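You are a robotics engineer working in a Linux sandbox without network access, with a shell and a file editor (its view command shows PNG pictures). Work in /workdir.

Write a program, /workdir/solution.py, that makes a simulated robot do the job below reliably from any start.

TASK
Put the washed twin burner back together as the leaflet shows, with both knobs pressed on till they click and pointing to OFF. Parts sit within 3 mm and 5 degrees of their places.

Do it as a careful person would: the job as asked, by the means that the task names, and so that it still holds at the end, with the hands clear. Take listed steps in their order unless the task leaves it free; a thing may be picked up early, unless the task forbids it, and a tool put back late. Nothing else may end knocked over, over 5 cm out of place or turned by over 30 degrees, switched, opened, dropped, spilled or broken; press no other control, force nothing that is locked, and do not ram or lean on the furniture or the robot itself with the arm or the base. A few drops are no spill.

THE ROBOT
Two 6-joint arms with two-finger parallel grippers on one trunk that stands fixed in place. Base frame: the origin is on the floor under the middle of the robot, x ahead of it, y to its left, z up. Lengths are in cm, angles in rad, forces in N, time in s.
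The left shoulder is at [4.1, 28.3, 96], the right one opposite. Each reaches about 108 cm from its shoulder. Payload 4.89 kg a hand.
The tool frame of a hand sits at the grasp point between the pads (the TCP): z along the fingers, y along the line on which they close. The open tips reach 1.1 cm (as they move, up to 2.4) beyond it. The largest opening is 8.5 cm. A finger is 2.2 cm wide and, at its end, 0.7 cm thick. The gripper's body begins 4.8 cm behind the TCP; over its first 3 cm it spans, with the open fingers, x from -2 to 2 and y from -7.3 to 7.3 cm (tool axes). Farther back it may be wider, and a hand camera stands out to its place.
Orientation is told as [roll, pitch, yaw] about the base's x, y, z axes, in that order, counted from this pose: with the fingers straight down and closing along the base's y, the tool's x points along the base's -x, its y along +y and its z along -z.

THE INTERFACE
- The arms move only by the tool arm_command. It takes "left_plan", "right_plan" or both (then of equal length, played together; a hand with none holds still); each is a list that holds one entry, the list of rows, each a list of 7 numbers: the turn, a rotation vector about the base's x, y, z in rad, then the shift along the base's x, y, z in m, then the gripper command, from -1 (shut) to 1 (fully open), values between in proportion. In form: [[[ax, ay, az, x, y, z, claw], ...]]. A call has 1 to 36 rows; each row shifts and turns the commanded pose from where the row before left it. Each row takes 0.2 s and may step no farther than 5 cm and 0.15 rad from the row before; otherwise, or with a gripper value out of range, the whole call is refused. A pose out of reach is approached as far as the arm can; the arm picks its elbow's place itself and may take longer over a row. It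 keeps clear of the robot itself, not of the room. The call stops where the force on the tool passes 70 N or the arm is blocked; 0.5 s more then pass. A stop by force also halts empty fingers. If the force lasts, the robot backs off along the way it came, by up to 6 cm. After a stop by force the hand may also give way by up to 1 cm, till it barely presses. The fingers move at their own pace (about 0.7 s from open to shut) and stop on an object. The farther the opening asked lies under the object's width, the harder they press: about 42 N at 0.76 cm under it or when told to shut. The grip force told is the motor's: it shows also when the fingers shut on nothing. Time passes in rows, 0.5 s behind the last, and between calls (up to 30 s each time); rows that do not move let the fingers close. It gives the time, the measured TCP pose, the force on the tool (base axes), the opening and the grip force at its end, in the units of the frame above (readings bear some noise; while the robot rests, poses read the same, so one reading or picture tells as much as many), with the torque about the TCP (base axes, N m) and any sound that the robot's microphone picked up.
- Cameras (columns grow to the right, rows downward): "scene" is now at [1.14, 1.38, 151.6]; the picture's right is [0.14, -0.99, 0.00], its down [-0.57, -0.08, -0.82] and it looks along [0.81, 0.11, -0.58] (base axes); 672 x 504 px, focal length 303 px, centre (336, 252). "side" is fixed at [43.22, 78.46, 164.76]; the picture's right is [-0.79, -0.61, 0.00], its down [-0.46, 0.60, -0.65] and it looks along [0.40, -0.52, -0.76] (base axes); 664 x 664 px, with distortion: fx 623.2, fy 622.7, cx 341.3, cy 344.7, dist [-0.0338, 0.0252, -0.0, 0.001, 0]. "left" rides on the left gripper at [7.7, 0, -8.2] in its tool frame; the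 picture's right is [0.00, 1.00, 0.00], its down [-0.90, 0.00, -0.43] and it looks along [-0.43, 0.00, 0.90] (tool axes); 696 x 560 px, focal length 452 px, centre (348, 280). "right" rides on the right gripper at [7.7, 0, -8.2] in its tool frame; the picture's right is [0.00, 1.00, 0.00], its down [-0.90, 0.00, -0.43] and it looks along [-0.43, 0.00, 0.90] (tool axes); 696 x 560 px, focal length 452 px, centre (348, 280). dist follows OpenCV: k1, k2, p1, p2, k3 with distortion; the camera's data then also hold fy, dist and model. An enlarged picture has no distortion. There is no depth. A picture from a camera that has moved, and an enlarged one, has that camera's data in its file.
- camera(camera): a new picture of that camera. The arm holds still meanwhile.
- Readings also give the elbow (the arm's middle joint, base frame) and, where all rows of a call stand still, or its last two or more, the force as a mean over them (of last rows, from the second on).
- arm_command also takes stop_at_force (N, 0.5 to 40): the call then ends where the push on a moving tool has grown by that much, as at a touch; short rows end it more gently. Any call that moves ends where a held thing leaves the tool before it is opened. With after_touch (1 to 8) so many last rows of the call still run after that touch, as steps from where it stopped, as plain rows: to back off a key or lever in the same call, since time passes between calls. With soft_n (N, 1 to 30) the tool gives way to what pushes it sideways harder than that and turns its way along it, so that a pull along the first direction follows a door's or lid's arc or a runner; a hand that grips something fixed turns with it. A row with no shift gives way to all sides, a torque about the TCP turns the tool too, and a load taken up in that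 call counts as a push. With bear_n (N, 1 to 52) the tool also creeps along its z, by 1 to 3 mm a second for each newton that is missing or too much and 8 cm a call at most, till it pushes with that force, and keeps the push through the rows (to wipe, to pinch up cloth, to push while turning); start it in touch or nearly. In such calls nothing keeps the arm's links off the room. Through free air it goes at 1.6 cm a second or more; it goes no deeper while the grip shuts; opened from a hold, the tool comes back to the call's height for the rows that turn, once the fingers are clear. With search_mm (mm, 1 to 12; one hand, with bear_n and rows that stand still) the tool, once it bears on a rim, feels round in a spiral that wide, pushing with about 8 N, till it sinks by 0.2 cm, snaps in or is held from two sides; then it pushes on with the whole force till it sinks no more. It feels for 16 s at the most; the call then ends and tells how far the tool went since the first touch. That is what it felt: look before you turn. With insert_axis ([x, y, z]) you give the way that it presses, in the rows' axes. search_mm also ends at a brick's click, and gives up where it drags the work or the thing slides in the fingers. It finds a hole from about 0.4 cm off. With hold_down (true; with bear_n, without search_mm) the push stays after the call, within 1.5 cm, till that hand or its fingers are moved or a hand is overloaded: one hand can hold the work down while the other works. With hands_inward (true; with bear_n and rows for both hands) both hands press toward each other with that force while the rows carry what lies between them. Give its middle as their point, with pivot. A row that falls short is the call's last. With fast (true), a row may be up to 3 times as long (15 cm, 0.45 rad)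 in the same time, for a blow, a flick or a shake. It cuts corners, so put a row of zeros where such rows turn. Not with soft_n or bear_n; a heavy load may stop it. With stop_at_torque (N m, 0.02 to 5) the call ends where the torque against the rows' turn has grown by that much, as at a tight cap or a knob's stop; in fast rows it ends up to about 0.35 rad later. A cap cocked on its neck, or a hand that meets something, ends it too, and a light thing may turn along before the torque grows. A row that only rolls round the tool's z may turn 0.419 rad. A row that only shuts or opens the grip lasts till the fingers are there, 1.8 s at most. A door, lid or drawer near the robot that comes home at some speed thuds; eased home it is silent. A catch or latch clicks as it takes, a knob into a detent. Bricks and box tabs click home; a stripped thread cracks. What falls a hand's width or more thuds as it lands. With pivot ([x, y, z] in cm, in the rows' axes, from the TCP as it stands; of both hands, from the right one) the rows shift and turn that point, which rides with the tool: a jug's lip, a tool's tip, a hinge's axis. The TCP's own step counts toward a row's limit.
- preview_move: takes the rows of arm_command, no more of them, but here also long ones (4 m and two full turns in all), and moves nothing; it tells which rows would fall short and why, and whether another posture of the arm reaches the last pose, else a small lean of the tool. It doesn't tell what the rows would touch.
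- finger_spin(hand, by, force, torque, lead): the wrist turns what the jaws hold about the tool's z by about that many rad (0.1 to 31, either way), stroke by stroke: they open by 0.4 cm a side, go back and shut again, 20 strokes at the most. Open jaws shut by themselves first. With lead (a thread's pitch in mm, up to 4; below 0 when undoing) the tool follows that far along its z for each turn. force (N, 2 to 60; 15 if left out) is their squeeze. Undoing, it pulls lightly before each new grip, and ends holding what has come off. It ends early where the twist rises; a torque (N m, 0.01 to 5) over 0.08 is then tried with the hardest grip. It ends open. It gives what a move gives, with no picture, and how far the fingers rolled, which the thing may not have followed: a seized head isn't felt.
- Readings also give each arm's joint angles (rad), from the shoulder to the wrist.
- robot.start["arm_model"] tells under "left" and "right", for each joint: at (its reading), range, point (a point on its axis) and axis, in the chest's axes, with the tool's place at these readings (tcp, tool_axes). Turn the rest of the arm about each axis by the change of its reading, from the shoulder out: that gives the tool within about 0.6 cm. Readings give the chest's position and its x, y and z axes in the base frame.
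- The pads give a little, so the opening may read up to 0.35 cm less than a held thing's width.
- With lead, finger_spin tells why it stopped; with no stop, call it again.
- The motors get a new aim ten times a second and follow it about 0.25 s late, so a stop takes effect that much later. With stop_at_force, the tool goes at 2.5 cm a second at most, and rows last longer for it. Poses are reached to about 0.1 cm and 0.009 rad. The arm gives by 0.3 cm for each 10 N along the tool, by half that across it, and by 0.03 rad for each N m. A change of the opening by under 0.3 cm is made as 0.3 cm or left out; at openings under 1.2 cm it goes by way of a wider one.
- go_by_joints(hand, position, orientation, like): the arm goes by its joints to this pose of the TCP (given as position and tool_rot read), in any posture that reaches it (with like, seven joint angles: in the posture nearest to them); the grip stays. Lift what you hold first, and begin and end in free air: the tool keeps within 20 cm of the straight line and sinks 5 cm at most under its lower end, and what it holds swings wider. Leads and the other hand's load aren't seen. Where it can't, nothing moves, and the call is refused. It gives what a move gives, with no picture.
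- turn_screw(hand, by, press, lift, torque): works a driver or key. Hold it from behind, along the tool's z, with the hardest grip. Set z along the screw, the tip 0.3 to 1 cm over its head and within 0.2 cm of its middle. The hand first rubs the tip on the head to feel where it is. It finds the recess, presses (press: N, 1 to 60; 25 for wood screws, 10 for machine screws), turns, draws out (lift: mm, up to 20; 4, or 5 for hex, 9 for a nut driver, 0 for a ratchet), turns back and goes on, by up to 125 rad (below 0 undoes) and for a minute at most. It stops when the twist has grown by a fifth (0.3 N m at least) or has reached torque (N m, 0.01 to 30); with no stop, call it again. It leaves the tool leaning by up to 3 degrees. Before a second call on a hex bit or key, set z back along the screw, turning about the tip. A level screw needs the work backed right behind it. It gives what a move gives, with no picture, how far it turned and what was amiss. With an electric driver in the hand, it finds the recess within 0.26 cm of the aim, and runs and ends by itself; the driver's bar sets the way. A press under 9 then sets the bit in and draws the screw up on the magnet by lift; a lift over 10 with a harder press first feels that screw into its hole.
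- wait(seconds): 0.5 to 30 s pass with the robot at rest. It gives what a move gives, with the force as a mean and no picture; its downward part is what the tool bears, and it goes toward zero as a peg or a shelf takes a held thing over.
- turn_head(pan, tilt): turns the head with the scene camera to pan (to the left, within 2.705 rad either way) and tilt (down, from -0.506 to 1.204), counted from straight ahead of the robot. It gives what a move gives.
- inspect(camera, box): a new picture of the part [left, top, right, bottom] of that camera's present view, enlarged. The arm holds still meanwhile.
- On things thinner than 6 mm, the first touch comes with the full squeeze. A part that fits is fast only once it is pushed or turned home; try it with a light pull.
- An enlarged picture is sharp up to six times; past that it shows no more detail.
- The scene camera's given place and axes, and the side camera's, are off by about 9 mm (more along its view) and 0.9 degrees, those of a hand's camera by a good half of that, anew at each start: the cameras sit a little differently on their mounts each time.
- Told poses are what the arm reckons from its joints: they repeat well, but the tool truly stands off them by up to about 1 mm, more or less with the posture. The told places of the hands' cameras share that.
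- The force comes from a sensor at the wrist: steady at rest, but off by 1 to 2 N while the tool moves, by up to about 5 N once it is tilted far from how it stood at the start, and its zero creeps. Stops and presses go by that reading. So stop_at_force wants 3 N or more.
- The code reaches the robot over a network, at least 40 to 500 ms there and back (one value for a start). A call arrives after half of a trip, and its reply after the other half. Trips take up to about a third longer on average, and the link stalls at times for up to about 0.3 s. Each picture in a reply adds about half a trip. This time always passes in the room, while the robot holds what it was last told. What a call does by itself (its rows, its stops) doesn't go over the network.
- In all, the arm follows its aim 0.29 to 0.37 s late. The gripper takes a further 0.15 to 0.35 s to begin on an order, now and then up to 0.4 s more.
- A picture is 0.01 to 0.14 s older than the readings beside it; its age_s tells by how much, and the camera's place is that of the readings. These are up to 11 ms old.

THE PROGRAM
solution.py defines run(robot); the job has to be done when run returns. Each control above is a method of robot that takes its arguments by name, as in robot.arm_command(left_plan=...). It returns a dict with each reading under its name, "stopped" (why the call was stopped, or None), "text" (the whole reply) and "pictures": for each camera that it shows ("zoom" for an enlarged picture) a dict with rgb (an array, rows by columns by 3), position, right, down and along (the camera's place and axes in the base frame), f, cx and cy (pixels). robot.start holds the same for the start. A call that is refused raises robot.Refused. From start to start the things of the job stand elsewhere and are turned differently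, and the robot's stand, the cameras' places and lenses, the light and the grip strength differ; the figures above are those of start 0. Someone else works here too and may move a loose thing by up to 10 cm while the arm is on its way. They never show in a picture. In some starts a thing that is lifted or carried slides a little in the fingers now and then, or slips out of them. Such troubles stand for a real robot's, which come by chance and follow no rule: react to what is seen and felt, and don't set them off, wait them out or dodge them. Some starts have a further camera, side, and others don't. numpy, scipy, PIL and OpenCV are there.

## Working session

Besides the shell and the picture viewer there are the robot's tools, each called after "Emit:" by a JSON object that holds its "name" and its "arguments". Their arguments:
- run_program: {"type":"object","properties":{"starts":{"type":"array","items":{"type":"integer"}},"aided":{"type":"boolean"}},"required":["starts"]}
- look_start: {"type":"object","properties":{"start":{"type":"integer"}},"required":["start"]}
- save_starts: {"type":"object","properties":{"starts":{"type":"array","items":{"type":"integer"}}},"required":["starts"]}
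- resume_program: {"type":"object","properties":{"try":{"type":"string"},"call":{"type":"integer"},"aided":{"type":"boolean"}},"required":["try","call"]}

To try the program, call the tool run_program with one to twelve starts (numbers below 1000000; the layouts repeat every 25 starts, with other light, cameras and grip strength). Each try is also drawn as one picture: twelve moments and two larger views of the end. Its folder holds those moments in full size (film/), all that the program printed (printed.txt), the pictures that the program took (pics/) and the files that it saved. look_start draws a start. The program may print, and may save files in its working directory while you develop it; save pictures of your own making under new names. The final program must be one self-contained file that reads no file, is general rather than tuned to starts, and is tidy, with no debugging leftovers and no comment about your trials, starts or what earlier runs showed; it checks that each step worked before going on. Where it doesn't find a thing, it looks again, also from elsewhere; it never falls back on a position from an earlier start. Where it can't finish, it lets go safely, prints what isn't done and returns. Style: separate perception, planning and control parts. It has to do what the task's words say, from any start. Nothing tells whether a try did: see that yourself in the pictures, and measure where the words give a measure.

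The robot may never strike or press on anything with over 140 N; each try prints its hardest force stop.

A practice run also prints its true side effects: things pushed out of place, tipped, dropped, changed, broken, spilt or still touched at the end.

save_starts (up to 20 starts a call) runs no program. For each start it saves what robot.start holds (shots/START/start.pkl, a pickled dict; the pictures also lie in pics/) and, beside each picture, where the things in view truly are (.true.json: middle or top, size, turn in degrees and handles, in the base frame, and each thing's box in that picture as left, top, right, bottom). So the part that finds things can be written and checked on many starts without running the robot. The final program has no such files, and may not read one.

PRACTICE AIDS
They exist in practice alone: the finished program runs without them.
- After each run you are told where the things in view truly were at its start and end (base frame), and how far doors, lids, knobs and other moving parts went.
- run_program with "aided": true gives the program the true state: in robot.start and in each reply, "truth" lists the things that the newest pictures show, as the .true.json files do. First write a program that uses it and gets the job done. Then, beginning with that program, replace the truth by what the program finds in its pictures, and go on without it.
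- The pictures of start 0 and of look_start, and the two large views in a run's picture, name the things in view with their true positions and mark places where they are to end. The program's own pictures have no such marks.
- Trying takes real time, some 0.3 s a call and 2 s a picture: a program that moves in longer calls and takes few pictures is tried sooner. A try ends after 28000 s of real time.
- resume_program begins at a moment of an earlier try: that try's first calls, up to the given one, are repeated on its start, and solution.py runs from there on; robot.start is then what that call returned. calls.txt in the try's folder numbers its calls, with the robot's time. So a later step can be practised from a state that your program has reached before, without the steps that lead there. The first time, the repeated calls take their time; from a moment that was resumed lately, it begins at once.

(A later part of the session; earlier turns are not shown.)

Emit:
{"name": "run_program", "arguments": {"starts": [3,5,8,6,7,10,11,12,13,14,24,4], "aided": true}}

```text
start 3: the program ran to its end; ended at 1093 s after 372 calls; force stops 0; side effects: none; picture: runs/011_start3/film.png
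truly, at the start (base frame, cm): twin burner middle [91.3, 14.0, 78.7], turned -90.0 degrees; drip pan middle [69.4, 53.4, 75.0], turned -176.0 degrees; large burner head middle [65.4, 33.1, 75.4], turned -141.0 degrees; large flame ring middle [73.0, 11.8, 74.6], turned 126.0 degrees; large burner cap middle [83.7, 43.1, 74.7], turned -95.0 degrees; round pan stand middle [100.6, 51.4, 76.4], turned 155.0 degrees; drip pan middle [74.5, -22.8, 75.0], turned -143.0 degrees; small burner head middle [69.5, -1.7, 75.4], turned 175.0 degrees; small flame ring middle [63.8, 14.5, 74.6], turned -179.0 degrees; small burner cap middle [90.5, -29.7, 74.7], turned -35.0 degrees; round pan stand middle [104.6, -22.0, 76.4], turned -83.0 degrees; burner knob middle [74.2, 25.5, 75.4], turned -2.0 degrees; burner knob middle [65.0, 6.4, 75.4], turned 70.0 degrees
truly, at the end (base frame, cm): twin burner middle [91.3, 14.0, 78.7], turned -90.0 degrees; drip pan middle [94.1, 25.2, 80.8], turned 175.0 degrees; large burner head middle [94.7, 25.3, 82.0], turned -90.0 degrees; large flame ring middle [93.9, 25.4, 83.4], turned 0.0 degrees; large burner cap middle [93.9, 25.4, 84.2], turned -17.0 degrees; round pan stand middle [94.0, 25.2, 83.4], turned 90.0 degrees; drip pan middle [94.1, 2.9, 80.8], turned -110.0 degrees; small burner head middle [95.2, 2.8, 82.0], turned -90.0 degrees; small flame ring middle [94.0, 2.8, 83.4], turned -35.0 degrees; small burner cap middle [94.0, 2.8, 84.2], turned -91.0 degrees; round pan stand middle [94.0, 2.7, 83.4], turned -90.0 degrees; burner knob middle [82.4, 18.4, 82.7], turned -91.0 degrees; burner knob middle [82.4, 9.5, 82.7], turned -90.0 degrees
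#126 SAY Looking again: the small flame ring slipped out of the fingers. | tcp [68.66, 13.16, 78.92] [51.98, -
#172 SAY Looking again: the large burner cap does not go down. | tcp [93.7, 25.92, 86.36] [51.96, -50.03, 110.
#290 SAY Looking again: the knob slipped out of the fingers. | tcp [74.28, 7.8, 86.38] [52.0, -50.04, 110.02]
#371 SAY The burner is assembled. | tcp [80.21, 10.03, 100.33] [51.96, -50.21, 110.06]
calls 372 real 1413 cpu 161

start 5: the program ran to its end; ended at 780 s after 287 calls; force stops 0; side effects: none; picture: runs/011_start5/film.png
truly, at the start (base frame, cm): twin burner middle [90.6, 14.0, 78.7], turned -91.0 degrees; drip pan middle [83.9, 63.8, 75.0], turned -131.0 degrees; large burner head middle [73.2, 41.6, 75.4], turned 179.0 degrees; large flame ring middle [72.0, 10.7, 74.6], turned -92.0 degrees; large burner cap middle [93.8, 44.6, 74.7], turned -109.0 degrees; round pan stand middle [111.4, 59.2, 76.4], turned -125.0 degrees; drip pan middle [84.7, -26.0, 75.0], turned -91.0 degrees; small burner head middle [72.3, -9.3, 75.4], turned -69.0 degrees; small flame ring middle [71.3, 18.6, 74.6], turned -58.0 degrees; small burner cap middle [86.3, -14.1, 74.7], turned 0.0 degrees; round pan stand middle [104.4, -27.0, 76.4], turned -7.0 degrees; burner knob middle [74.2, 29.2, 75.4], turned -100.0 degrees; burner knob middle [73.3, -0.5, 75.4], turned -94.0 degrees
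truly, at the end (base frame, cm): twin burner middle [90.6, 14.0, 78.7], turned -91.0 degrees; drip pan middle [93.3, 25.2, 80.8], turned -146.0 degrees; large burner head middle [94.3, 25.2, 82.0], turned -90.0 degrees; large flame ring middle [93.6, 25.2, 83.4], turned 153.0 degrees; large burner cap middle [93.6, 25.2, 84.2], turned -110.0 degrees; round pan stand middle [93.4, 25.3, 83.4], turned 179.0 degrees; drip pan middle [93.1, 2.9, 80.8], turned -175.0 degrees; small burner head middle [94.4, 2.8, 82.0], turned -91.0 degrees; small flame ring middle [93.2, 2.9, 83.4], turned -171.0 degrees; small burner cap middle [93.2, 2.9, 84.2], turned -70.0 degrees; round pan stand middle [93.2, 3.0, 83.4], turned 0.0 degrees; burner knob middle [81.7, 18.6, 82.7], turned -90.0 degrees; burner knob middle [81.7, 9.6, 82.7], turned -92.0 degrees
#155 SAY Looking again: the large burner cap slipped out of the fingers. | tcp [93.47, 41.65, 78.02] [52.02, -
#286 SAY The burner is assembled. | tcp [80.14, 10.1, 100.4] [51.96, -49.89, 110.08]
calls 287 real 1084 cpu 63

start 8: the program ran to its end; ended at 669 s after 286 calls; force stops 0; side effects: none; picture: runs/011_start8/film.png
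truly, at the start (base frame, cm): twin burner middle [91.3, 8.8, 78.7], turned -95.0 degrees; drip pan middle [67.8, 46.3, 75.0], turned 133.0 degrees; large burner head middle [67.5, 27.3, 75.4], turned 16.0 degrees; large flame ring middle [68.7, 2.0, 74.6], turned -65.0 degrees; large burner cap middle [89.6, 37.4, 74.7], turned -97.0 degrees; round pan stand middle [103.3, 55.9, 76.4], turned -34.0 degrees; drip pan middle [75.8, -35.3, 75.0], turned 2.0 degrees; small burner head middle [70.0, -13.9, 75.4], turned 64.0 degrees; small flame ring middle [66.5, 14.6, 74.6], turned -93.0 degrees; small burner cap middle [81.7, -21.9, 74.7], turned -78.0 degrees; round pan stand middle [98.6, -32.2, 76.4], turned 72.0 degrees; burner knob middle [84.3, 44.8, 75.4], turned 155.0 degrees; burner knob middle [67.1, -22.5, 75.4], turned -153.0 degrees
truly, at the end (base frame, cm): twin burner middle [91.3, 8.8, 78.7], turned -95.0 degrees; drip pan middle [95.0, 19.6, 80.8], turned 148.0 degrees; large burner head middle [95.8, 19.5, 82.0], turned -95.0 degrees; large flame ring middle [95.0, 19.6, 83.4], turned 124.0 degrees; large burner cap middle [94.9, 19.6, 84.2], turned -57.0 degrees; round pan stand middle [95.1, 19.6, 83.4], turned -96.0 degrees; drip pan middle [93.1, -2.6, 80.8], turned -55.0 degrees; small burner head middle [94.2, -2.8, 82.0], turned -96.0 degrees; small flame ring middle [93.2, -2.7, 83.4], turned 171.0 degrees; small burner cap middle [93.2, -2.8, 84.2], turned -171.0 degrees; round pan stand middle [93.2, -2.7, 83.4], turned 85.0 degrees; burner knob middle [82.9, 14.1, 82.7], turned -96.0 degrees; burner knob middle [82.1, 5.2, 82.7], turned -96.0 degrees
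#285 SAY The burner is assembled. | tcp [78.43, 6.15, 100.34] [51.95, -50.02, 109.98]
calls 286 real 944 cpu 63

start 6: the program ran to its end; ended at 1082 s after 402 calls; force stops 0; side effects: none; picture: runs/011_start6/film.png
truly, at the start (base frame, cm): twin burner middle [90.9, 18.7, 78.7], turned 95.0 degrees; drip pan middle [72.3, 61.9, 75.0], turned -21.0 degrees; large burner head middle [65.9, 44.2, 75.4], turned -31.0 degrees; large flame ring middle [68.4, 15.0, 74.6], turned -103.0 degrees; large burner cap middle [77.3, 46.8, 74.7], turned -7.0 degrees; round pan stand middle [100.5, 57.8, 76.4], turned -30.0 degrees; drip pan middle [75.8, -29.4, 75.0], turned 0.0 degrees; small burner head middle [65.2, -4.6, 75.4], turned 164.0 degrees; small flame ring middle [68.8, 23.2, 74.6], turned -13.0 degrees; small burner cap middle [83.9, -9.4, 74.7], turned -43.0 degrees; round pan stand middle [101.2, -27.7, 76.4], turned 174.0 degrees; burner knob middle [70.0, 29.5, 75.4], turned -4.0 degrees; burner knob middle [68.5, 6.0, 75.4], turned -150.0 degrees
truly, at the end (base frame, cm): twin burner middle [90.9, 18.7, 78.7], turned 95.0 degrees; drip pan middle [87.3, 29.6, 80.8], turned -50.0 degrees; large burner head middle [88.3, 7.2, 82.0], turned 95.0 degrees; large flame ring middle [89.0, 7.3, 83.4], turned 164.0 degrees; large burner cap middle [89.0, 7.4, 84.2], turned 48.0 degrees; round pan stand middle [87.2, 29.6, 83.4], turned -86.0 degrees; drip pan middle [89.1, 7.3, 80.8], turned -47.0 degrees; small burner head middle [86.2, 29.5, 82.0], turned 96.0 degrees; small flame ring middle [87.4, 29.7, 83.4], turned 116.0 degrees; small burner cap middle [87.4, 29.8, 84.2], turned -74.0 degrees; round pan stand middle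 [89.2, 7.2, 83.4], turned -175.0 degrees; burner knob middle [100.1, 14.9, 82.7], turned 95.0 degrees; burner knob middle [99.4, 23.9, 82.7], turned 93.0 degrees
#268 SAY Looking again: the small burner cap is not as it was. | tcp [86.81, 27.74, 100.29] [51.99, -49.91, 10
#268 SAY Looking again: the small flame ring is not as it was. | tcp [86.81, 27.74, 100.29] [51.99, -49.91, 10
#268 SAY Looking again: the small burner head is not as it was. | tcp [86.81, 27.74, 100.29] [51.99, -49.91, 1
#401 SAY Stopped: the small flame ring cannot be found. Not in place: small burner head, small flame ring, sma
calls 402 real 1471 cpu 287

start 7: the program ran to its end; ended at 727 s after 299 calls; force stops 0; side effects: none; picture: runs/011_start7/film.png
truly, at the start (base frame, cm): twin burner middle [92.5, 13.2, 78.7], turned -89.0 degrees; drip pan middle [84.0, 61.0, 75.0], turned -179.0 degrees; large burner head middle [73.2, 30.6, 75.4], turned 6.0 degrees; large flame ring middle [72.6, 10.5, 74.6], turned -90.0 degrees; large burner cap middle [96.8, 41.8, 74.7], turned -114.0 degrees; round pan stand middle [109.8, 57.8, 76.4], turned 72.0 degrees; drip pan middle [79.0, -29.2, 75.0], turned -111.0 degrees; small burner head middle [74.6, -13.1, 75.4], turned -16.0 degrees; small flame ring middle [67.9, 18.6, 74.6], turned -76.0 degrees; small burner cap middle [84.8, -15.1, 74.7], turned -85.0 degrees; round pan stand middle [105.2, -22.0, 76.4], turned 4.0 degrees; burner knob middle [75.4, 20.9, 75.4], turned 139.0 degrees; burner knob middle [74.9, 3.2, 75.4], turned -90.0 degrees
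truly, at the end (base frame, cm): twin burner middle [92.5, 13.2, 78.7], turned -89.0 degrees; drip pan middle [95.1, 24.4, 80.8], turned -177.0 degrees; large burner head middle [95.9, 24.5, 82.0], turned -89.0 degrees; large flame ring middle [95.2, 24.6, 83.4], turned -108.0 degrees; large burner cap middle [95.1, 24.5, 84.2], turned -114.0 degrees; round pan stand middle [95.2, 24.5, 83.4], turned 91.0 degrees; drip pan middle [95.2, 1.9, 80.8], turned 141.0 degrees; small burner head middle [96.5, 2.1, 82.0], turned -89.0 degrees; small flame ring middle [95.4, 2.1, 83.4], turned 70.0 degrees; small burner cap middle [95.3, 2.0, 84.2], turned -71.0 degrees; round pan stand middle [95.4, 1.9, 83.4], turned 0.0 degrees; burner knob middle [83.5, 17.5, 82.7], turned -88.0 degrees; burner knob middle [83.6, 8.6, 82.7], turned -90.0 degrees
#114 SAY Looking again: the large flame ring slipped out of the fingers. | tcp [74.06, 12.23, 79.82] [52.07, -
#176 SAY Looking again: the small burner cap is not where it was. | tcp [52.03, 49.99, 110.04] [85.31, -15.77,
#298 SAY The burner is assembled. | tcp [80.22, 9.91, 100.25] [51.99, -49.96, 109.86]
calls 299 real 982 cpu 69

start 10: the program ran to its end; ended at 1525 s after 519 calls; force stops 0; side effects: none; picture: runs/011_start10/film.png
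truly, at the start (base frame, cm): twin burner middle [90.6, 18.6, 78.7], turned 85.0 degrees; drip pan middle [75.2, 56.1, 75.0], turned 39.0 degrees; large burner head middle [67.6, 39.8, 75.4], turned 0.0 degrees; large flame ring middle [70.7, 14.6, 74.6], turned -68.0 degrees; large burner cap middle [91.9, 49.0, 74.7], turned -85.0 degrees; round pan stand middle [99.4, 65.6, 76.4], turned -46.0 degrees; drip pan middle [66.3, -17.0, 75.0], turned 160.0 degrees; small burner head middle [68.3, -0.7, 75.4], turned 150.0 degrees; small flame ring middle [71.2, 24.0, 74.6], turned -169.0 degrees; small burner cap middle [90.2, -8.9, 74.7], turned 171.0 degrees; round pan stand middle [87.8, -24.0, 76.4], turned -175.0 degrees; burner knob middle [71.1, 32.1, 75.4], turned 169.0 degrees; burner knob middle [65.5, 6.9, 75.4], turned 4.0 degrees
truly, at the end (base frame, cm): twin burner middle [90.6, 18.6, 78.7], turned 85.0 degrees; drip pan middle [89.0, 30.0, 80.8], turned 18.0 degrees; large burner head middle [86.2, 7.8, 82.0], turned 84.0 degrees; large flame ring middle [86.9, 7.7, 83.4], turned -57.0 degrees; large burner cap middle [86.9, 7.7, 84.2], turned -96.0 degrees; round pan stand middle [89.1, 29.9, 83.4], turned -96.0 degrees; drip pan middle [87.0, 7.8, 80.8], turned -173.0 degrees; small burner head middle [87.9, 30.1, 82.0], turned 84.0 degrees; small flame ring middle [89.0, 29.9, 83.4], turned 160.0 degrees; small burner cap middle [89.0, 29.9, 84.2], turned 51.0 degrees; round pan stand middle [86.9, 7.8, 83.4], turned 175.0 degrees; burner knob middle [99.9, 22.3, 82.7], turned 89.0 degrees; burner knob middle [99.1, 13.3, 82.7], turned 85.0 degrees
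#398 SAY Looking again: the small burner cap is not as it was. | tcp [85.13, 24.49, 103.0] [52.0, -49.98, 110.
#398 SAY Looking again: the small flame ring is not as it was. | tcp [85.13, 24.49, 103.0] [52.0, -49.98, 110.
#398 SAY Looking again: the small burner head is not as it was. | tcp [85.13, 24.49, 103.0] [52.0, -49.98, 110
#518 SAY Stopped: the small flame ring cannot be found. Not in place: small burner head, small flame ring, sma
calls 519 real 1924 cpu 312

start 11: the program ran to its end; ended at 621 s after 273 calls; force stops 0; side effects: none; picture: runs/011_start11/film.png
truly, at the start (base frame, cm): twin burner middle [92.2, 13.3, 78.7], turned -91.0 degrees; drip pan middle [76.4, 49.9, 75.0], turned -92.0 degrees; large burner head middle [72.1, 34.5, 75.4], turned -175.0 degrees; large flame ring middle [74.3, 8.3, 74.6], turned -88.0 degrees; large burner cap middle [90.6, 41.2, 74.7], turned -98.0 degrees; round pan stand middle [105.8, 59.2, 76.4], turned 125.0 degrees; drip pan middle [76.1, -21.1, 75.0], turned -81.0 degrees; small burner head middle [71.6, -0.8, 75.4], turned -106.0 degrees; small flame ring middle [68.7, 20.0, 74.6], turned -95.0 degrees; small burner cap middle [89.2, -13.1, 74.7], turned -87.0 degrees; round pan stand middle [104.6, -19.3, 76.4], turned -3.0 degrees; burner knob middle [70.4, 26.3, 75.4], turned -98.0 degrees; burner knob middle [74.9, 20.1, 75.4], turned 167.0 degrees
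truly, at the end (base frame, cm): twin burner middle [92.2, 13.3, 78.7], turned -91.0 degrees; drip pan middle [95.0, 24.4, 80.8], turned -83.0 degrees; large burner head middle [96.0, 24.5, 82.0], turned -91.0 degrees; large flame ring middle [95.1, 24.5, 83.4], turned 165.0 degrees; large burner cap middle [95.1, 24.4, 84.2], turned -71.0 degrees; round pan stand middle [95.1, 24.4, 83.4], turned 179.0 degrees; drip pan middle [94.9, 2.0, 80.8], turned -49.0 degrees; small burner head middle [96.0, 2.0, 82.0], turned -91.0 degrees; small flame ring middle [94.8, 2.1, 83.4], turned 167.0 degrees; small burner cap middle [94.8, 2.1, 84.2], turned -143.0 degrees; round pan stand middle [94.8, 2.1, 83.4], turned -1.0 degrees; burner knob middle [83.4, 17.9, 82.7], turned -89.0 degrees; burner knob middle [83.3, 8.9, 82.7], turned -91.0 degrees
#272 SAY The burner is assembled. | tcp [80.2, 10.02, 100.28] [51.99, -50.0, 110.02]
calls 273 real 912 cpu 60

start 12: the program ran to its end; ended at 671 s after 264 calls; force stops 0; side effects: none; picture: runs/011_start12/film.png
truly, at the start (base frame, cm): twin burner middle [92.0, 10.8, 78.7], turned 89.0 degrees; drip pan middle [73.2, 57.4, 75.0], turned 34.0 degrees; large burner head middle [72.6, 24.8, 75.4], turned -85.0 degrees; large flame ring middle [71.3, 12.1, 74.6], turned 101.0 degrees; large burner cap middle [83.6, 38.1, 74.7], turned -90.0 degrees; round pan stand middle [100.1, 48.4, 76.4], turned 85.0 degrees; drip pan middle [69.3, -29.4, 75.0], turned -179.0 degrees; small burner head middle [69.4, -6.1, 75.4], turned 149.0 degrees; small flame ring middle [71.8, 4.3, 74.6], turned 93.0 degrees; small burner cap middle [64.1, 10.8, 74.7], turned 92.0 degrees; round pan stand middle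 [91.7, -27.5, 76.4], turned 109.0 degrees; burner knob middle [64.2, 17.0, 75.4], turned -178.0 degrees; burner knob middle [73.2, -18.0, 75.4], turned 23.0 degrees
truly, at the end (base frame, cm): twin burner middle [92.0, 10.8, 78.7], turned 89.0 degrees; drip pan middle [89.5, 22.0, 80.8], turned 4.0 degrees; large burner head middle [88.2, -0.4, 82.0], turned 89.0 degrees; large flame ring middle [89.0, -0.3, 83.4], turned -30.0 degrees; large burner cap middle [89.1, -0.3, 84.2], turned -37.0 degrees; round pan stand middle [89.3, 22.0, 83.4], turned 179.0 degrees; drip pan middle [89.2, -0.4, 80.8], turned 148.0 degrees; small burner head middle [88.2, 22.0, 82.0], turned 89.0 degrees; small flame ring middle [89.4, 22.1, 83.4], turned -82.0 degrees; small burner cap middle [89.4, 22.1, 84.2], turned -134.0 degrees; round pan stand middle [89.1, -0.4, 83.4], turned 89.0 degrees; burner knob middle [100.9, 15.1, 82.7], turned 90.0 degrees; burner knob middle [100.8, 6.2, 82.7], turned 90.0 degrees
#263 SAY The burner is assembled. | tcp [85.48, 20.93, 100.25] [52.04, -49.91, 109.97]
calls 264 real 986 cpu 64

start 13: the program ran to its end; ended at 745 s after 306 calls; force stops 0; side effects: none; picture: runs/011_start13/film.png
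truly, at the start (base frame, cm): twin burner middle [87.7, 5.7, 78.7], turned -93.0 degrees; drip pan middle [74.6, 48.9, 75.0], turned -144.0 degrees; large burner head middle [67.9, 30.8, 75.4], turned -5.0 degrees; large flame ring middle [65.4, 1.2, 74.6], turned -80.0 degrees; large burner cap middle [91.8, 34.9, 74.7], turned -82.0 degrees; round pan stand middle [98.8, 50.8, 76.4], turned -13.0 degrees; drip pan middle [72.6, -32.4, 75.0], turned -96.0 degrees; small burner head middle [69.3, -18.7, 75.4], turned 173.0 degrees; small flame ring middle [65.8, 9.4, 74.6], turned -75.0 degrees; small burner cap middle [87.6, -22.1, 74.7], turned -5.0 degrees; round pan stand middle [94.3, -37.7, 76.4], turned 114.0 degrees; burner knob middle [69.2, 16.4, 75.4], turned -136.0 degrees; burner knob middle [67.7, -10.1, 75.4], turned -64.0 degrees
truly, at the end (base frame, cm): twin burner middle [87.7, 5.7, 78.7], turned -93.0 degrees; drip pan middle [90.9, 16.6, 80.8], turned 158.0 degrees; large burner head middle [91.7, 16.6, 82.0], turned -92.0 degrees; large flame ring middle [90.9, 16.8, 83.4], turned 63.0 degrees; large burner cap middle [90.9, 16.8, 84.2], turned -75.0 degrees; round pan stand middle [90.9, 16.6, 83.4], turned 87.0 degrees; drip pan middle [89.9, -5.6, 80.8], turned -112.0 degrees; small burner head middle [91.1, -5.8, 82.0], turned -93.0 degrees; small flame ring middle [90.0, -5.7, 83.4], turned 96.0 degrees; small burner cap middle [90.0, -5.7, 84.2], turned -38.0 degrees; round pan stand middle [90.0, -5.6, 83.4], turned 87.0 degrees; burner knob middle [79.1, 10.6, 82.7], turned -93.0 degrees; burner knob middle [78.6, 1.6, 82.7], turned -94.0 degrees
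#50 SAY Looking again: the drip pan does not go down. | tcp [90.18, 23.93, 83.78] [52.03, -49.91, 110.0]
#305 SAY The burner is assembled. | tcp [76.82, 2.98, 100.34] [52.14, -49.96, 109.92]
calls 306 real 1064 cpu 65

start 14: the program ran to its end; ended at 312 s after 111 calls; force stops 0; side effects: none; picture: runs/011_start14/film.png
truly, at the start (base frame, cm): twin burner middle [90.5, 15.1, 78.7], turned -83.0 degrees; drip pan middle [75.0, 63.5, 75.0], turned 89.0 degrees; large burner head middle [67.6, 32.5, 75.4], turned -147.0 degrees; large flame ring middle [65.6, 10.5, 74.6], turned -92.0 degrees; large burner cap middle [86.0, 47.0, 74.7], turned -96.0 degrees; round pan stand middle [101.0, 52.0, 76.4], turned 174.0 degrees; drip pan middle [74.8, -33.0, 75.0], turned 157.0 degrees; small burner head middle [70.0, -7.9, 75.4], turned 77.0 degrees; small flame ring middle [67.0, 22.3, 74.6], turned -48.0 degrees; small burner cap middle [79.5, -18.2, 74.7], turned 154.0 degrees; round pan stand middle [102.1, -25.0, 76.4], turned 101.0 degrees; burner knob middle [65.2, 44.4, 75.4], turned 32.0 degrees; burner knob middle [66.0, 1.6, 75.4], turned -55.0 degrees
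truly, at the end (base frame, cm): twin burner middle [90.5, 15.1, 78.7], turned -83.0 degrees; drip pan middle [91.8, 26.5, 80.8], turned 57.0 degrees; large burner head middle [92.6, 26.5, 82.0], turned -83.0 degrees; large flame ring middle [65.6, 10.5, 74.6], turned -92.0 degrees; large burner cap middle [86.0, 47.0, 74.7], turned -96.0 degrees; round pan stand middle [101.0, 52.0, 76.4], turned 174.0 degrees; drip pan middle [94.6, 4.3, 80.8], turned -94.0 degrees; small burner head middle [70.0, -7.9, 75.4], turned 77.0 degrees; small flame ring middle [67.0, 22.3, 74.6], turned -48.0 degrees; small burner cap middle [79.5, -18.2, 74.7], turned 154.0 degrees; round pan stand middle [102.1, -25.0, 76.4], turned 101.0 degrees; burner knob middle [65.2, 44.4, 75.4], turned 32.0 degrees; burner knob middle [66.0, 1.6, 75.4], turned -55.0 degrees
#110 SAY Stopped: there is no small burner head that the hands can take. Not in place: small burner head, larg
calls 111 real 538 cpu 50

start 24: the program ran to its end; ended at 283 s after 108 calls; force stops 0; side effects: none; picture: runs/011_start24/film.png
truly, at the start (base frame, cm): twin burner middle [93.2, 19.5, 78.7], turned -91.0 degrees; drip pan middle [81.8, 65.4, 75.0], turned -177.0 degrees; large burner head middle [77.0, 51.3, 75.4], turned 55.0 degrees; large flame ring middle [73.0, 14.2, 74.6], turned -74.0 degrees; large burner cap middle [105.1, 49.5, 74.7], turned -154.0 degrees; round pan stand middle [104.4, 65.6, 76.4], turned -93.0 degrees; drip pan middle [81.5, -25.6, 75.0], turned 77.0 degrees; small burner head middle [72.3, -1.7, 75.4], turned 88.0 degrees; small flame ring middle [73.0, 27.6, 74.6], turned 30.0 degrees; small burner cap middle [75.5, -8.7, 74.7], turned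 -66.0 degrees; round pan stand middle [105.4, -16.3, 76.4], turned -63.0 degrees; burner knob middle [88.9, 52.9, 75.4], turned -101.0 degrees; burner knob middle [75.0, 5.9, 75.4], turned -27.0 degrees
truly, at the end (base frame, cm): twin burner middle [93.2, 19.5, 78.7], turned -91.0 degrees; drip pan middle [96.2, 30.5, 80.8], turned -168.0 degrees; large burner head middle [96.9, 30.5, 82.0], turned -91.0 degrees; large flame ring middle [73.0, 14.2, 74.6], turned -74.0 degrees; large burner cap middle [105.1, 49.5, 74.7], turned -154.0 degrees; round pan stand middle [104.4, 65.6, 76.4], turned -93.0 degrees; drip pan middle [95.6, 8.3, 80.8], turned 99.0 degrees; small burner head middle [72.3, -1.7, 75.4], turned 88.0 degrees; small flame ring middle [73.0, 27.6, 74.6], turned 30.0 degrees; small burner cap middle [75.5, -8.7, 74.7], turned -66.0 degrees; round pan stand middle [105.4, -16.3, 76.4], turned -63.0 degrees; burner knob middle [88.9, 52.9, 75.4], turned -101.0 degrees; burner knob middle [75.0, 5.9, 75.4], turned -27.0 degrees
#107 SAY Stopped: there is no small burner head that the hands can take. Not in place: small burner head, larg
calls 108 real 516 cpu 53

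start 4: the program ran to its end; ended at 653 s after 273 calls; force stops 0; side effects: none; picture: runs/011_start4/film.png
truly, at the start (base frame, cm): twin burner middle [90.5, 14.9, 78.7], turned -89.0 degrees; drip pan middle [77.2, 61.9, 75.0], turned 40.0 degrees; large burner head middle [67.4, 37.1, 75.4], turned 154.0 degrees; large flame ring middle [67.0, 10.2, 74.6], turned 4.0 degrees; large burner cap middle [85.8, 45.6, 74.7], turned -74.0 degrees; round pan stand middle [103.8, 52.6, 76.4], turned -105.0 degrees; drip pan middle [73.0, -28.9, 75.0], turned -60.0 degrees; small burner head middle [66.6, -9.8, 75.4], turned 166.0 degrees; small flame ring middle [72.9, 18.9, 74.6], turned -81.0 degrees; small burner cap middle [77.8, -12.9, 74.7], turned -79.0 degrees; round pan stand middle [96.0, -27.7, 76.4], turned -79.0 degrees; burner knob middle [66.1, 19.7, 75.4], turned -95.0 degrees; burner knob middle [68.5, 0.9, 75.4], turned -37.0 degrees
truly, at the end (base frame, cm): twin burner middle [90.5, 14.9, 78.7], turned -89.0 degrees; drip pan middle [93.1, 26.2, 80.8], turned 19.0 degrees; large burner head middle [93.9, 26.2, 82.0], turned -89.0 degrees; large flame ring middle [93.0, 26.2, 83.4], turned 121.0 degrees; large burner cap middle [93.1, 26.2, 84.2], turned -36.0 degrees; round pan stand middle [93.1, 26.1, 83.4], turned -89.0 degrees; drip pan middle [93.4, 3.7, 80.8], turned -34.0 degrees; small burner head middle [94.5, 3.7, 82.0], turned -89.0 degrees; small flame ring middle [93.4, 3.8, 83.4], turned -155.0 degrees; small burner cap middle [93.4, 3.8, 84.2], turned -167.0 degrees; round pan stand middle [93.4, 3.9, 83.4], turned -89.0 degrees; burner knob middle [81.5, 19.2, 82.7], turned -90.0 degrees;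 burner knob middle [81.7, 10.3, 82.7], turned -88.0 degrees
#272 SAY The burner is assembled. | tcp [80.43, 10.59, 100.37] [52.05, -50.05, 110.05]
calls 273 real 986 cpu 62
```

```bash
cd /workdir/runs; c(){ cut -c1-175; }; echo S6; grep -A14 "#268 review" 011_start6/log.txt | head -22 | c; echo S10; grep -E "PICK|SAY|ROUND" 011_start10/log.txt | sed -n '9,24p' | c; echo S3; sed -n '/#15[0-9] PICK/,/#18[0-9] /p' 011_start3/log.txt | head -16| c; echo S13;  sed -n '/PICK/,$p' 011_start13/log.txt | head -14 | c
```

```text
S6
   #268 review knob merit 0.84 609 err [0.   0.07 0.05] yaw 1.8 tilt 0
   #268 holds True [0.006 0.001 0.078] lean 1.0 yaw 2.1 err [0.   0.07 0.05] yaw 1.8 tilt 0
   #268 review pan stand merit 0.89 905 err [ 0.03  0.04 -0.  ] yaw 0.2 tilt 0
   #268 holds True [0.004 0.032 0.026] lean 0.3 yaw -0.5 err [ 0.03  0.04 -0.  ] yaw 0.2 tilt 0
   #268 review small burner cap merit 0.53 221 err [0.05 0.05 0.08] tilt 0
   #268 holds False [ 0.168 -0.217  0.114] lean 3.8 yaw  err [0.05 0.05 0.08] tilt 0
#268 SAY Looking again: the small burner cap is not as it was. | tcp [86.81, 27.74, 100.29] [51.99, -49.91, 109.98]
   #268 review large burner cap merit 0.84 231 err [-0.02  0.07  0.05] tilt 0
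   #268 holds True [0.142 0.104 0.075] lean 0.9 yaw  err [-0.02  0.07  0.05] tilt 0
   #268 review small flame ring merit 0.06 475 err [-0.15 -0.03 -0.03] tilt 0
#268 SAY Looking again: the small flame ring is not as it was. | tcp [86.81, 27.74, 100.29] [51.99, -49.91, 109.98]
   #268 review small burner head merit 0.11 489 err [-0.05  0.07  0.11] yaw -0.5 tilt 0
#268 SAY Looking again: the small burner head is not as it was. | tcp [86.81, 27.74, 100.29] [51.99, -49.91, 109.98]
   #268 review drip pan merit 0.94 1056 err [-0.    0.01  0.1 ] tilt 0
   #268 holds True [-0.058 -0.04   0.1  ] lean 0.1 yaw  err [-0.    0.01  0.1 ] tilt 0
   #274 search knob merit 0.9 645 mid [99.38 23.93 81.82] lean 0 cpu 9 [([100.1, 14.9, 82.7], 95.0, 0), ([99.4, 23.9, 82.7], 93.0, 0)]
   #274 review knob merit 0.84 682 err [0.01 0.11 0.09] yaw 1.5 tilt 0
   #274 holds True [-0.004 -0.035  0.122] lean 1.2 yaw 1.7 err [0.01 0.11 0.09] yaw 1.5 tilt 0
   #274 review pan stand merit 0.85 809 err [ 0.01  0.06 -0.01] yaw 0.2 tilt 0
   #274 holds True [0.03  0.023 0.018] lean 0.4 yaw -0.5 err [ 0.01  0.06 -0.01] yaw 0.2 tilt 0
   #274 review pan stand merit 0.86 621 err [-0.03  0.02 -0.01] yaw -0.2 tilt 0
   #274 holds True [-0.129  0.043  0.023] lean 0.2 yaw 0.1 err [-0.03  0.02 -0.01] yaw -0.2 tilt 0
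S10
#182 PICK pan stand right tilt 0.45 0.45 D,q [60.35 -2.19] [68.68 -2.83] cost 0.6  at [ 87.7 -24.   73.9]
#203 PICK pan stand left tilt 0.45 0.45 D,q [70.04  2.7 ] [62.08  2.11] cost 0.2  at [99.5 65.6 73.9]
#222 PICK knob left tilt 0.45 0.45 D,q [48.73  2.35] [78.74 -2.63] cost 1.1  at [65.5  6.9 73.9]
#241 SAY Looking again: the knob did not click. | tcp [98.9, 13.3, 84.03] [52.0, -49.96, 110.03]
#252 PICK knob left tilt 0.45 0.45 D,q [53.19  1.7 ] [76.52  2.92] cost 1.3  at [65.3  7.  73.9]
#273 PICK knob left tilt 0.38 0.38 D,q [52.02 -2.03] [76.62  2.82] cost 0.7  at [71.2 32.2 73.9]
#293 SAY Looking again: the knob did not click. | tcp [99.71, 22.41, 83.91] [52.01, -49.97, 110.04]
#304 PICK knob left tilt 0.45 0.45 D,q [48.66 -2.37] [76.04  2.52] cost 1.3  at [71.2 32.4 73.9]
#319 SAY Looking again: the knob did not click. | tcp [99.67, 22.51, 84.14] [52.01, -49.97, 110.04]
#330 PICK knob left tilt 0.38 0.38 D,q [52.09 -2.01] [76.62  2.82] cost 2.2  at [71.1 32.2 73.9]
#349 SAY Looking again: the knob did not click. | tcp [99.72, 22.42, 83.85] [52.02, -49.95, 110.03]
#360 PICK knob left tilt 0.68 0.68 D,q [53.29 -1.78] [70.86  2.98] cost 2.5  at [71.1 32.2 73.9]
#392 SAY Looking again: the knob is not as it was. | tcp [86.84, 27.82, 100.28] [52.0, -49.97, 110.06]
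#398 SAY Looking again: the small burner cap is not as it was. | tcp [85.13, 24.49, 103.0] [52.0, -49.98, 110.05]
#398 SAY Looking again: the small flame ring is not as it was. | tcp [85.13, 24.49, 103.0] [52.0, -49.98, 110.05]
#398 SAY Looking again: the small burner head is not as it was. | tcp [85.13, 24.49, 103.0] [52.0, -49.98, 110.05]
S3
#155 PICK large burner cap left tilt 0.45 0.45 D,q [76.18  0.43] [76.1   1.67] cost 0.1  at [83.6 43.2 74. ]
   #157 locate large burner cap d [-0.024 -0.048  0.029] sup 1.0 92 err [-0.14  0.07  0.02] tilt 0
   #159 down left -0.02 F [-1.6, -0.4, 0.7]  
   #160 locate large burner cap d [ 0.008 -0.019  0.064] sup 1.0 89 err [-0.13  0.05  0.08] tilt 0
   #163 load d [ 0.059  0.008 -0.001 -0.001 -0.002 -0.003] sup 1.0 72 gap 5.73 err [-0.07  0.12  0.12] tilt 0
   #163 locate large flame ring d [-0.006  0.153  0.032] sup 0.99 195 err [-0.01  0.05  0.03] tilt 0
   #163 seat d [-0.006  0.153  0.   ]
   #165 load d [ 0.071  0.005 -0.222 -0.001 -0.02  -0.002] sup 0.71 68 gap 5.73 err [-0.1   0.08  0.32] tilt 0
   #170 settle n 5 err [-0.001  0.016  0.017] rot [-0.002  0.002  0.003]
   #171 down left 0.36 F [-1.0, -0.3, 0.1] stopped in row 5 (le 
   #172 ROUND [-0.18  0.06 -0.03] ["left joints allow a turn about the tool's z of: [4.538, -1.396]", 'the left tool went since the first touch: [-0.19, 0.02, -0.02]']
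#172 SAY Looking again: the large burner cap does not go down. | tcp [93.7, 25.92, 86.36] [51.96, -50.03, 110.0]
   #174 down left 0.19 F [-2.3, -0.6, 4.1]  
   #182 search large burner cap merit 0.95 310 mid [83.55 43.65 74.96] lean 0 cpu 2 [([83.6, 43.5, 74.7], -94.0, 0)]
S13
#36 PICK drip pan left tilt 0.0 -0.0 D,q [ 5.613e+01 -1.000e-02] [75.93  0.18] cost 0.0  at [74.6 48.9 73.9]
   #39 locate drip pan d [ 0.058 -0.089 -0.007] sup 0.81 301 err [ 0.06 -0.05 -0.14] tilt 0
   #41 down left 0.12 F [-0.9, 0.0, 3.1]  
   #42 locate drip pan d [0.021 0.014 0.016] sup 0.61 157 err [ 0.08 -0.04 -0.13] tilt 0
   #45 load d [ 0.195  0.111  0.293 -0.038 -0.005 -0.   ] sup 0.83 165 gap 0.32 err [-0.01 -0.1   0.27] tilt 2
   #45 seat d [-0.012 -0.074 -0.012]
   #47 load d [-0.114  0.149  0.099 -0.044 -0.042  0.   ] sup 0.59 170 gap 0.27 err [-0.03  0.    1.33] tilt 5
   #48 settle n 1 err [ 0.01  -0.005  0.074] rot [-0.003 -0.001  0.002]
   #49 down left 0.44 F [-0.1, 0.3, 0.3] stopped in row 9 (le 
   #50 ROUND [-0.07 -0.02 -0.13] ["left joints allow a turn about the tool's z of: [3.142, -2.793]", 'the left tool went since the first touch: [-0.09, -0.02, -0.12]']
#50 SAY Looking again: the drip pan does not go down. | tcp [90.18, 23.93, 83.78] [52.03, -49.91, 110.0]
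   #52 down left 0.31 F [0.2, 0.1, 1.2] stopped in row 14 (l 
   #60 search drip pan merit 0.98 1138 mid [74.43 49.11 75.13] lean 0 cpu 2 [([74.5, 49.1, 75.0], -148.0, 0), ([72.6, -32.4, 75.0], -96.0, 0)]
   #60 review large burner cap merit 0.99 248 err [ 0.01  0.03 -0.08] tilt 0
```

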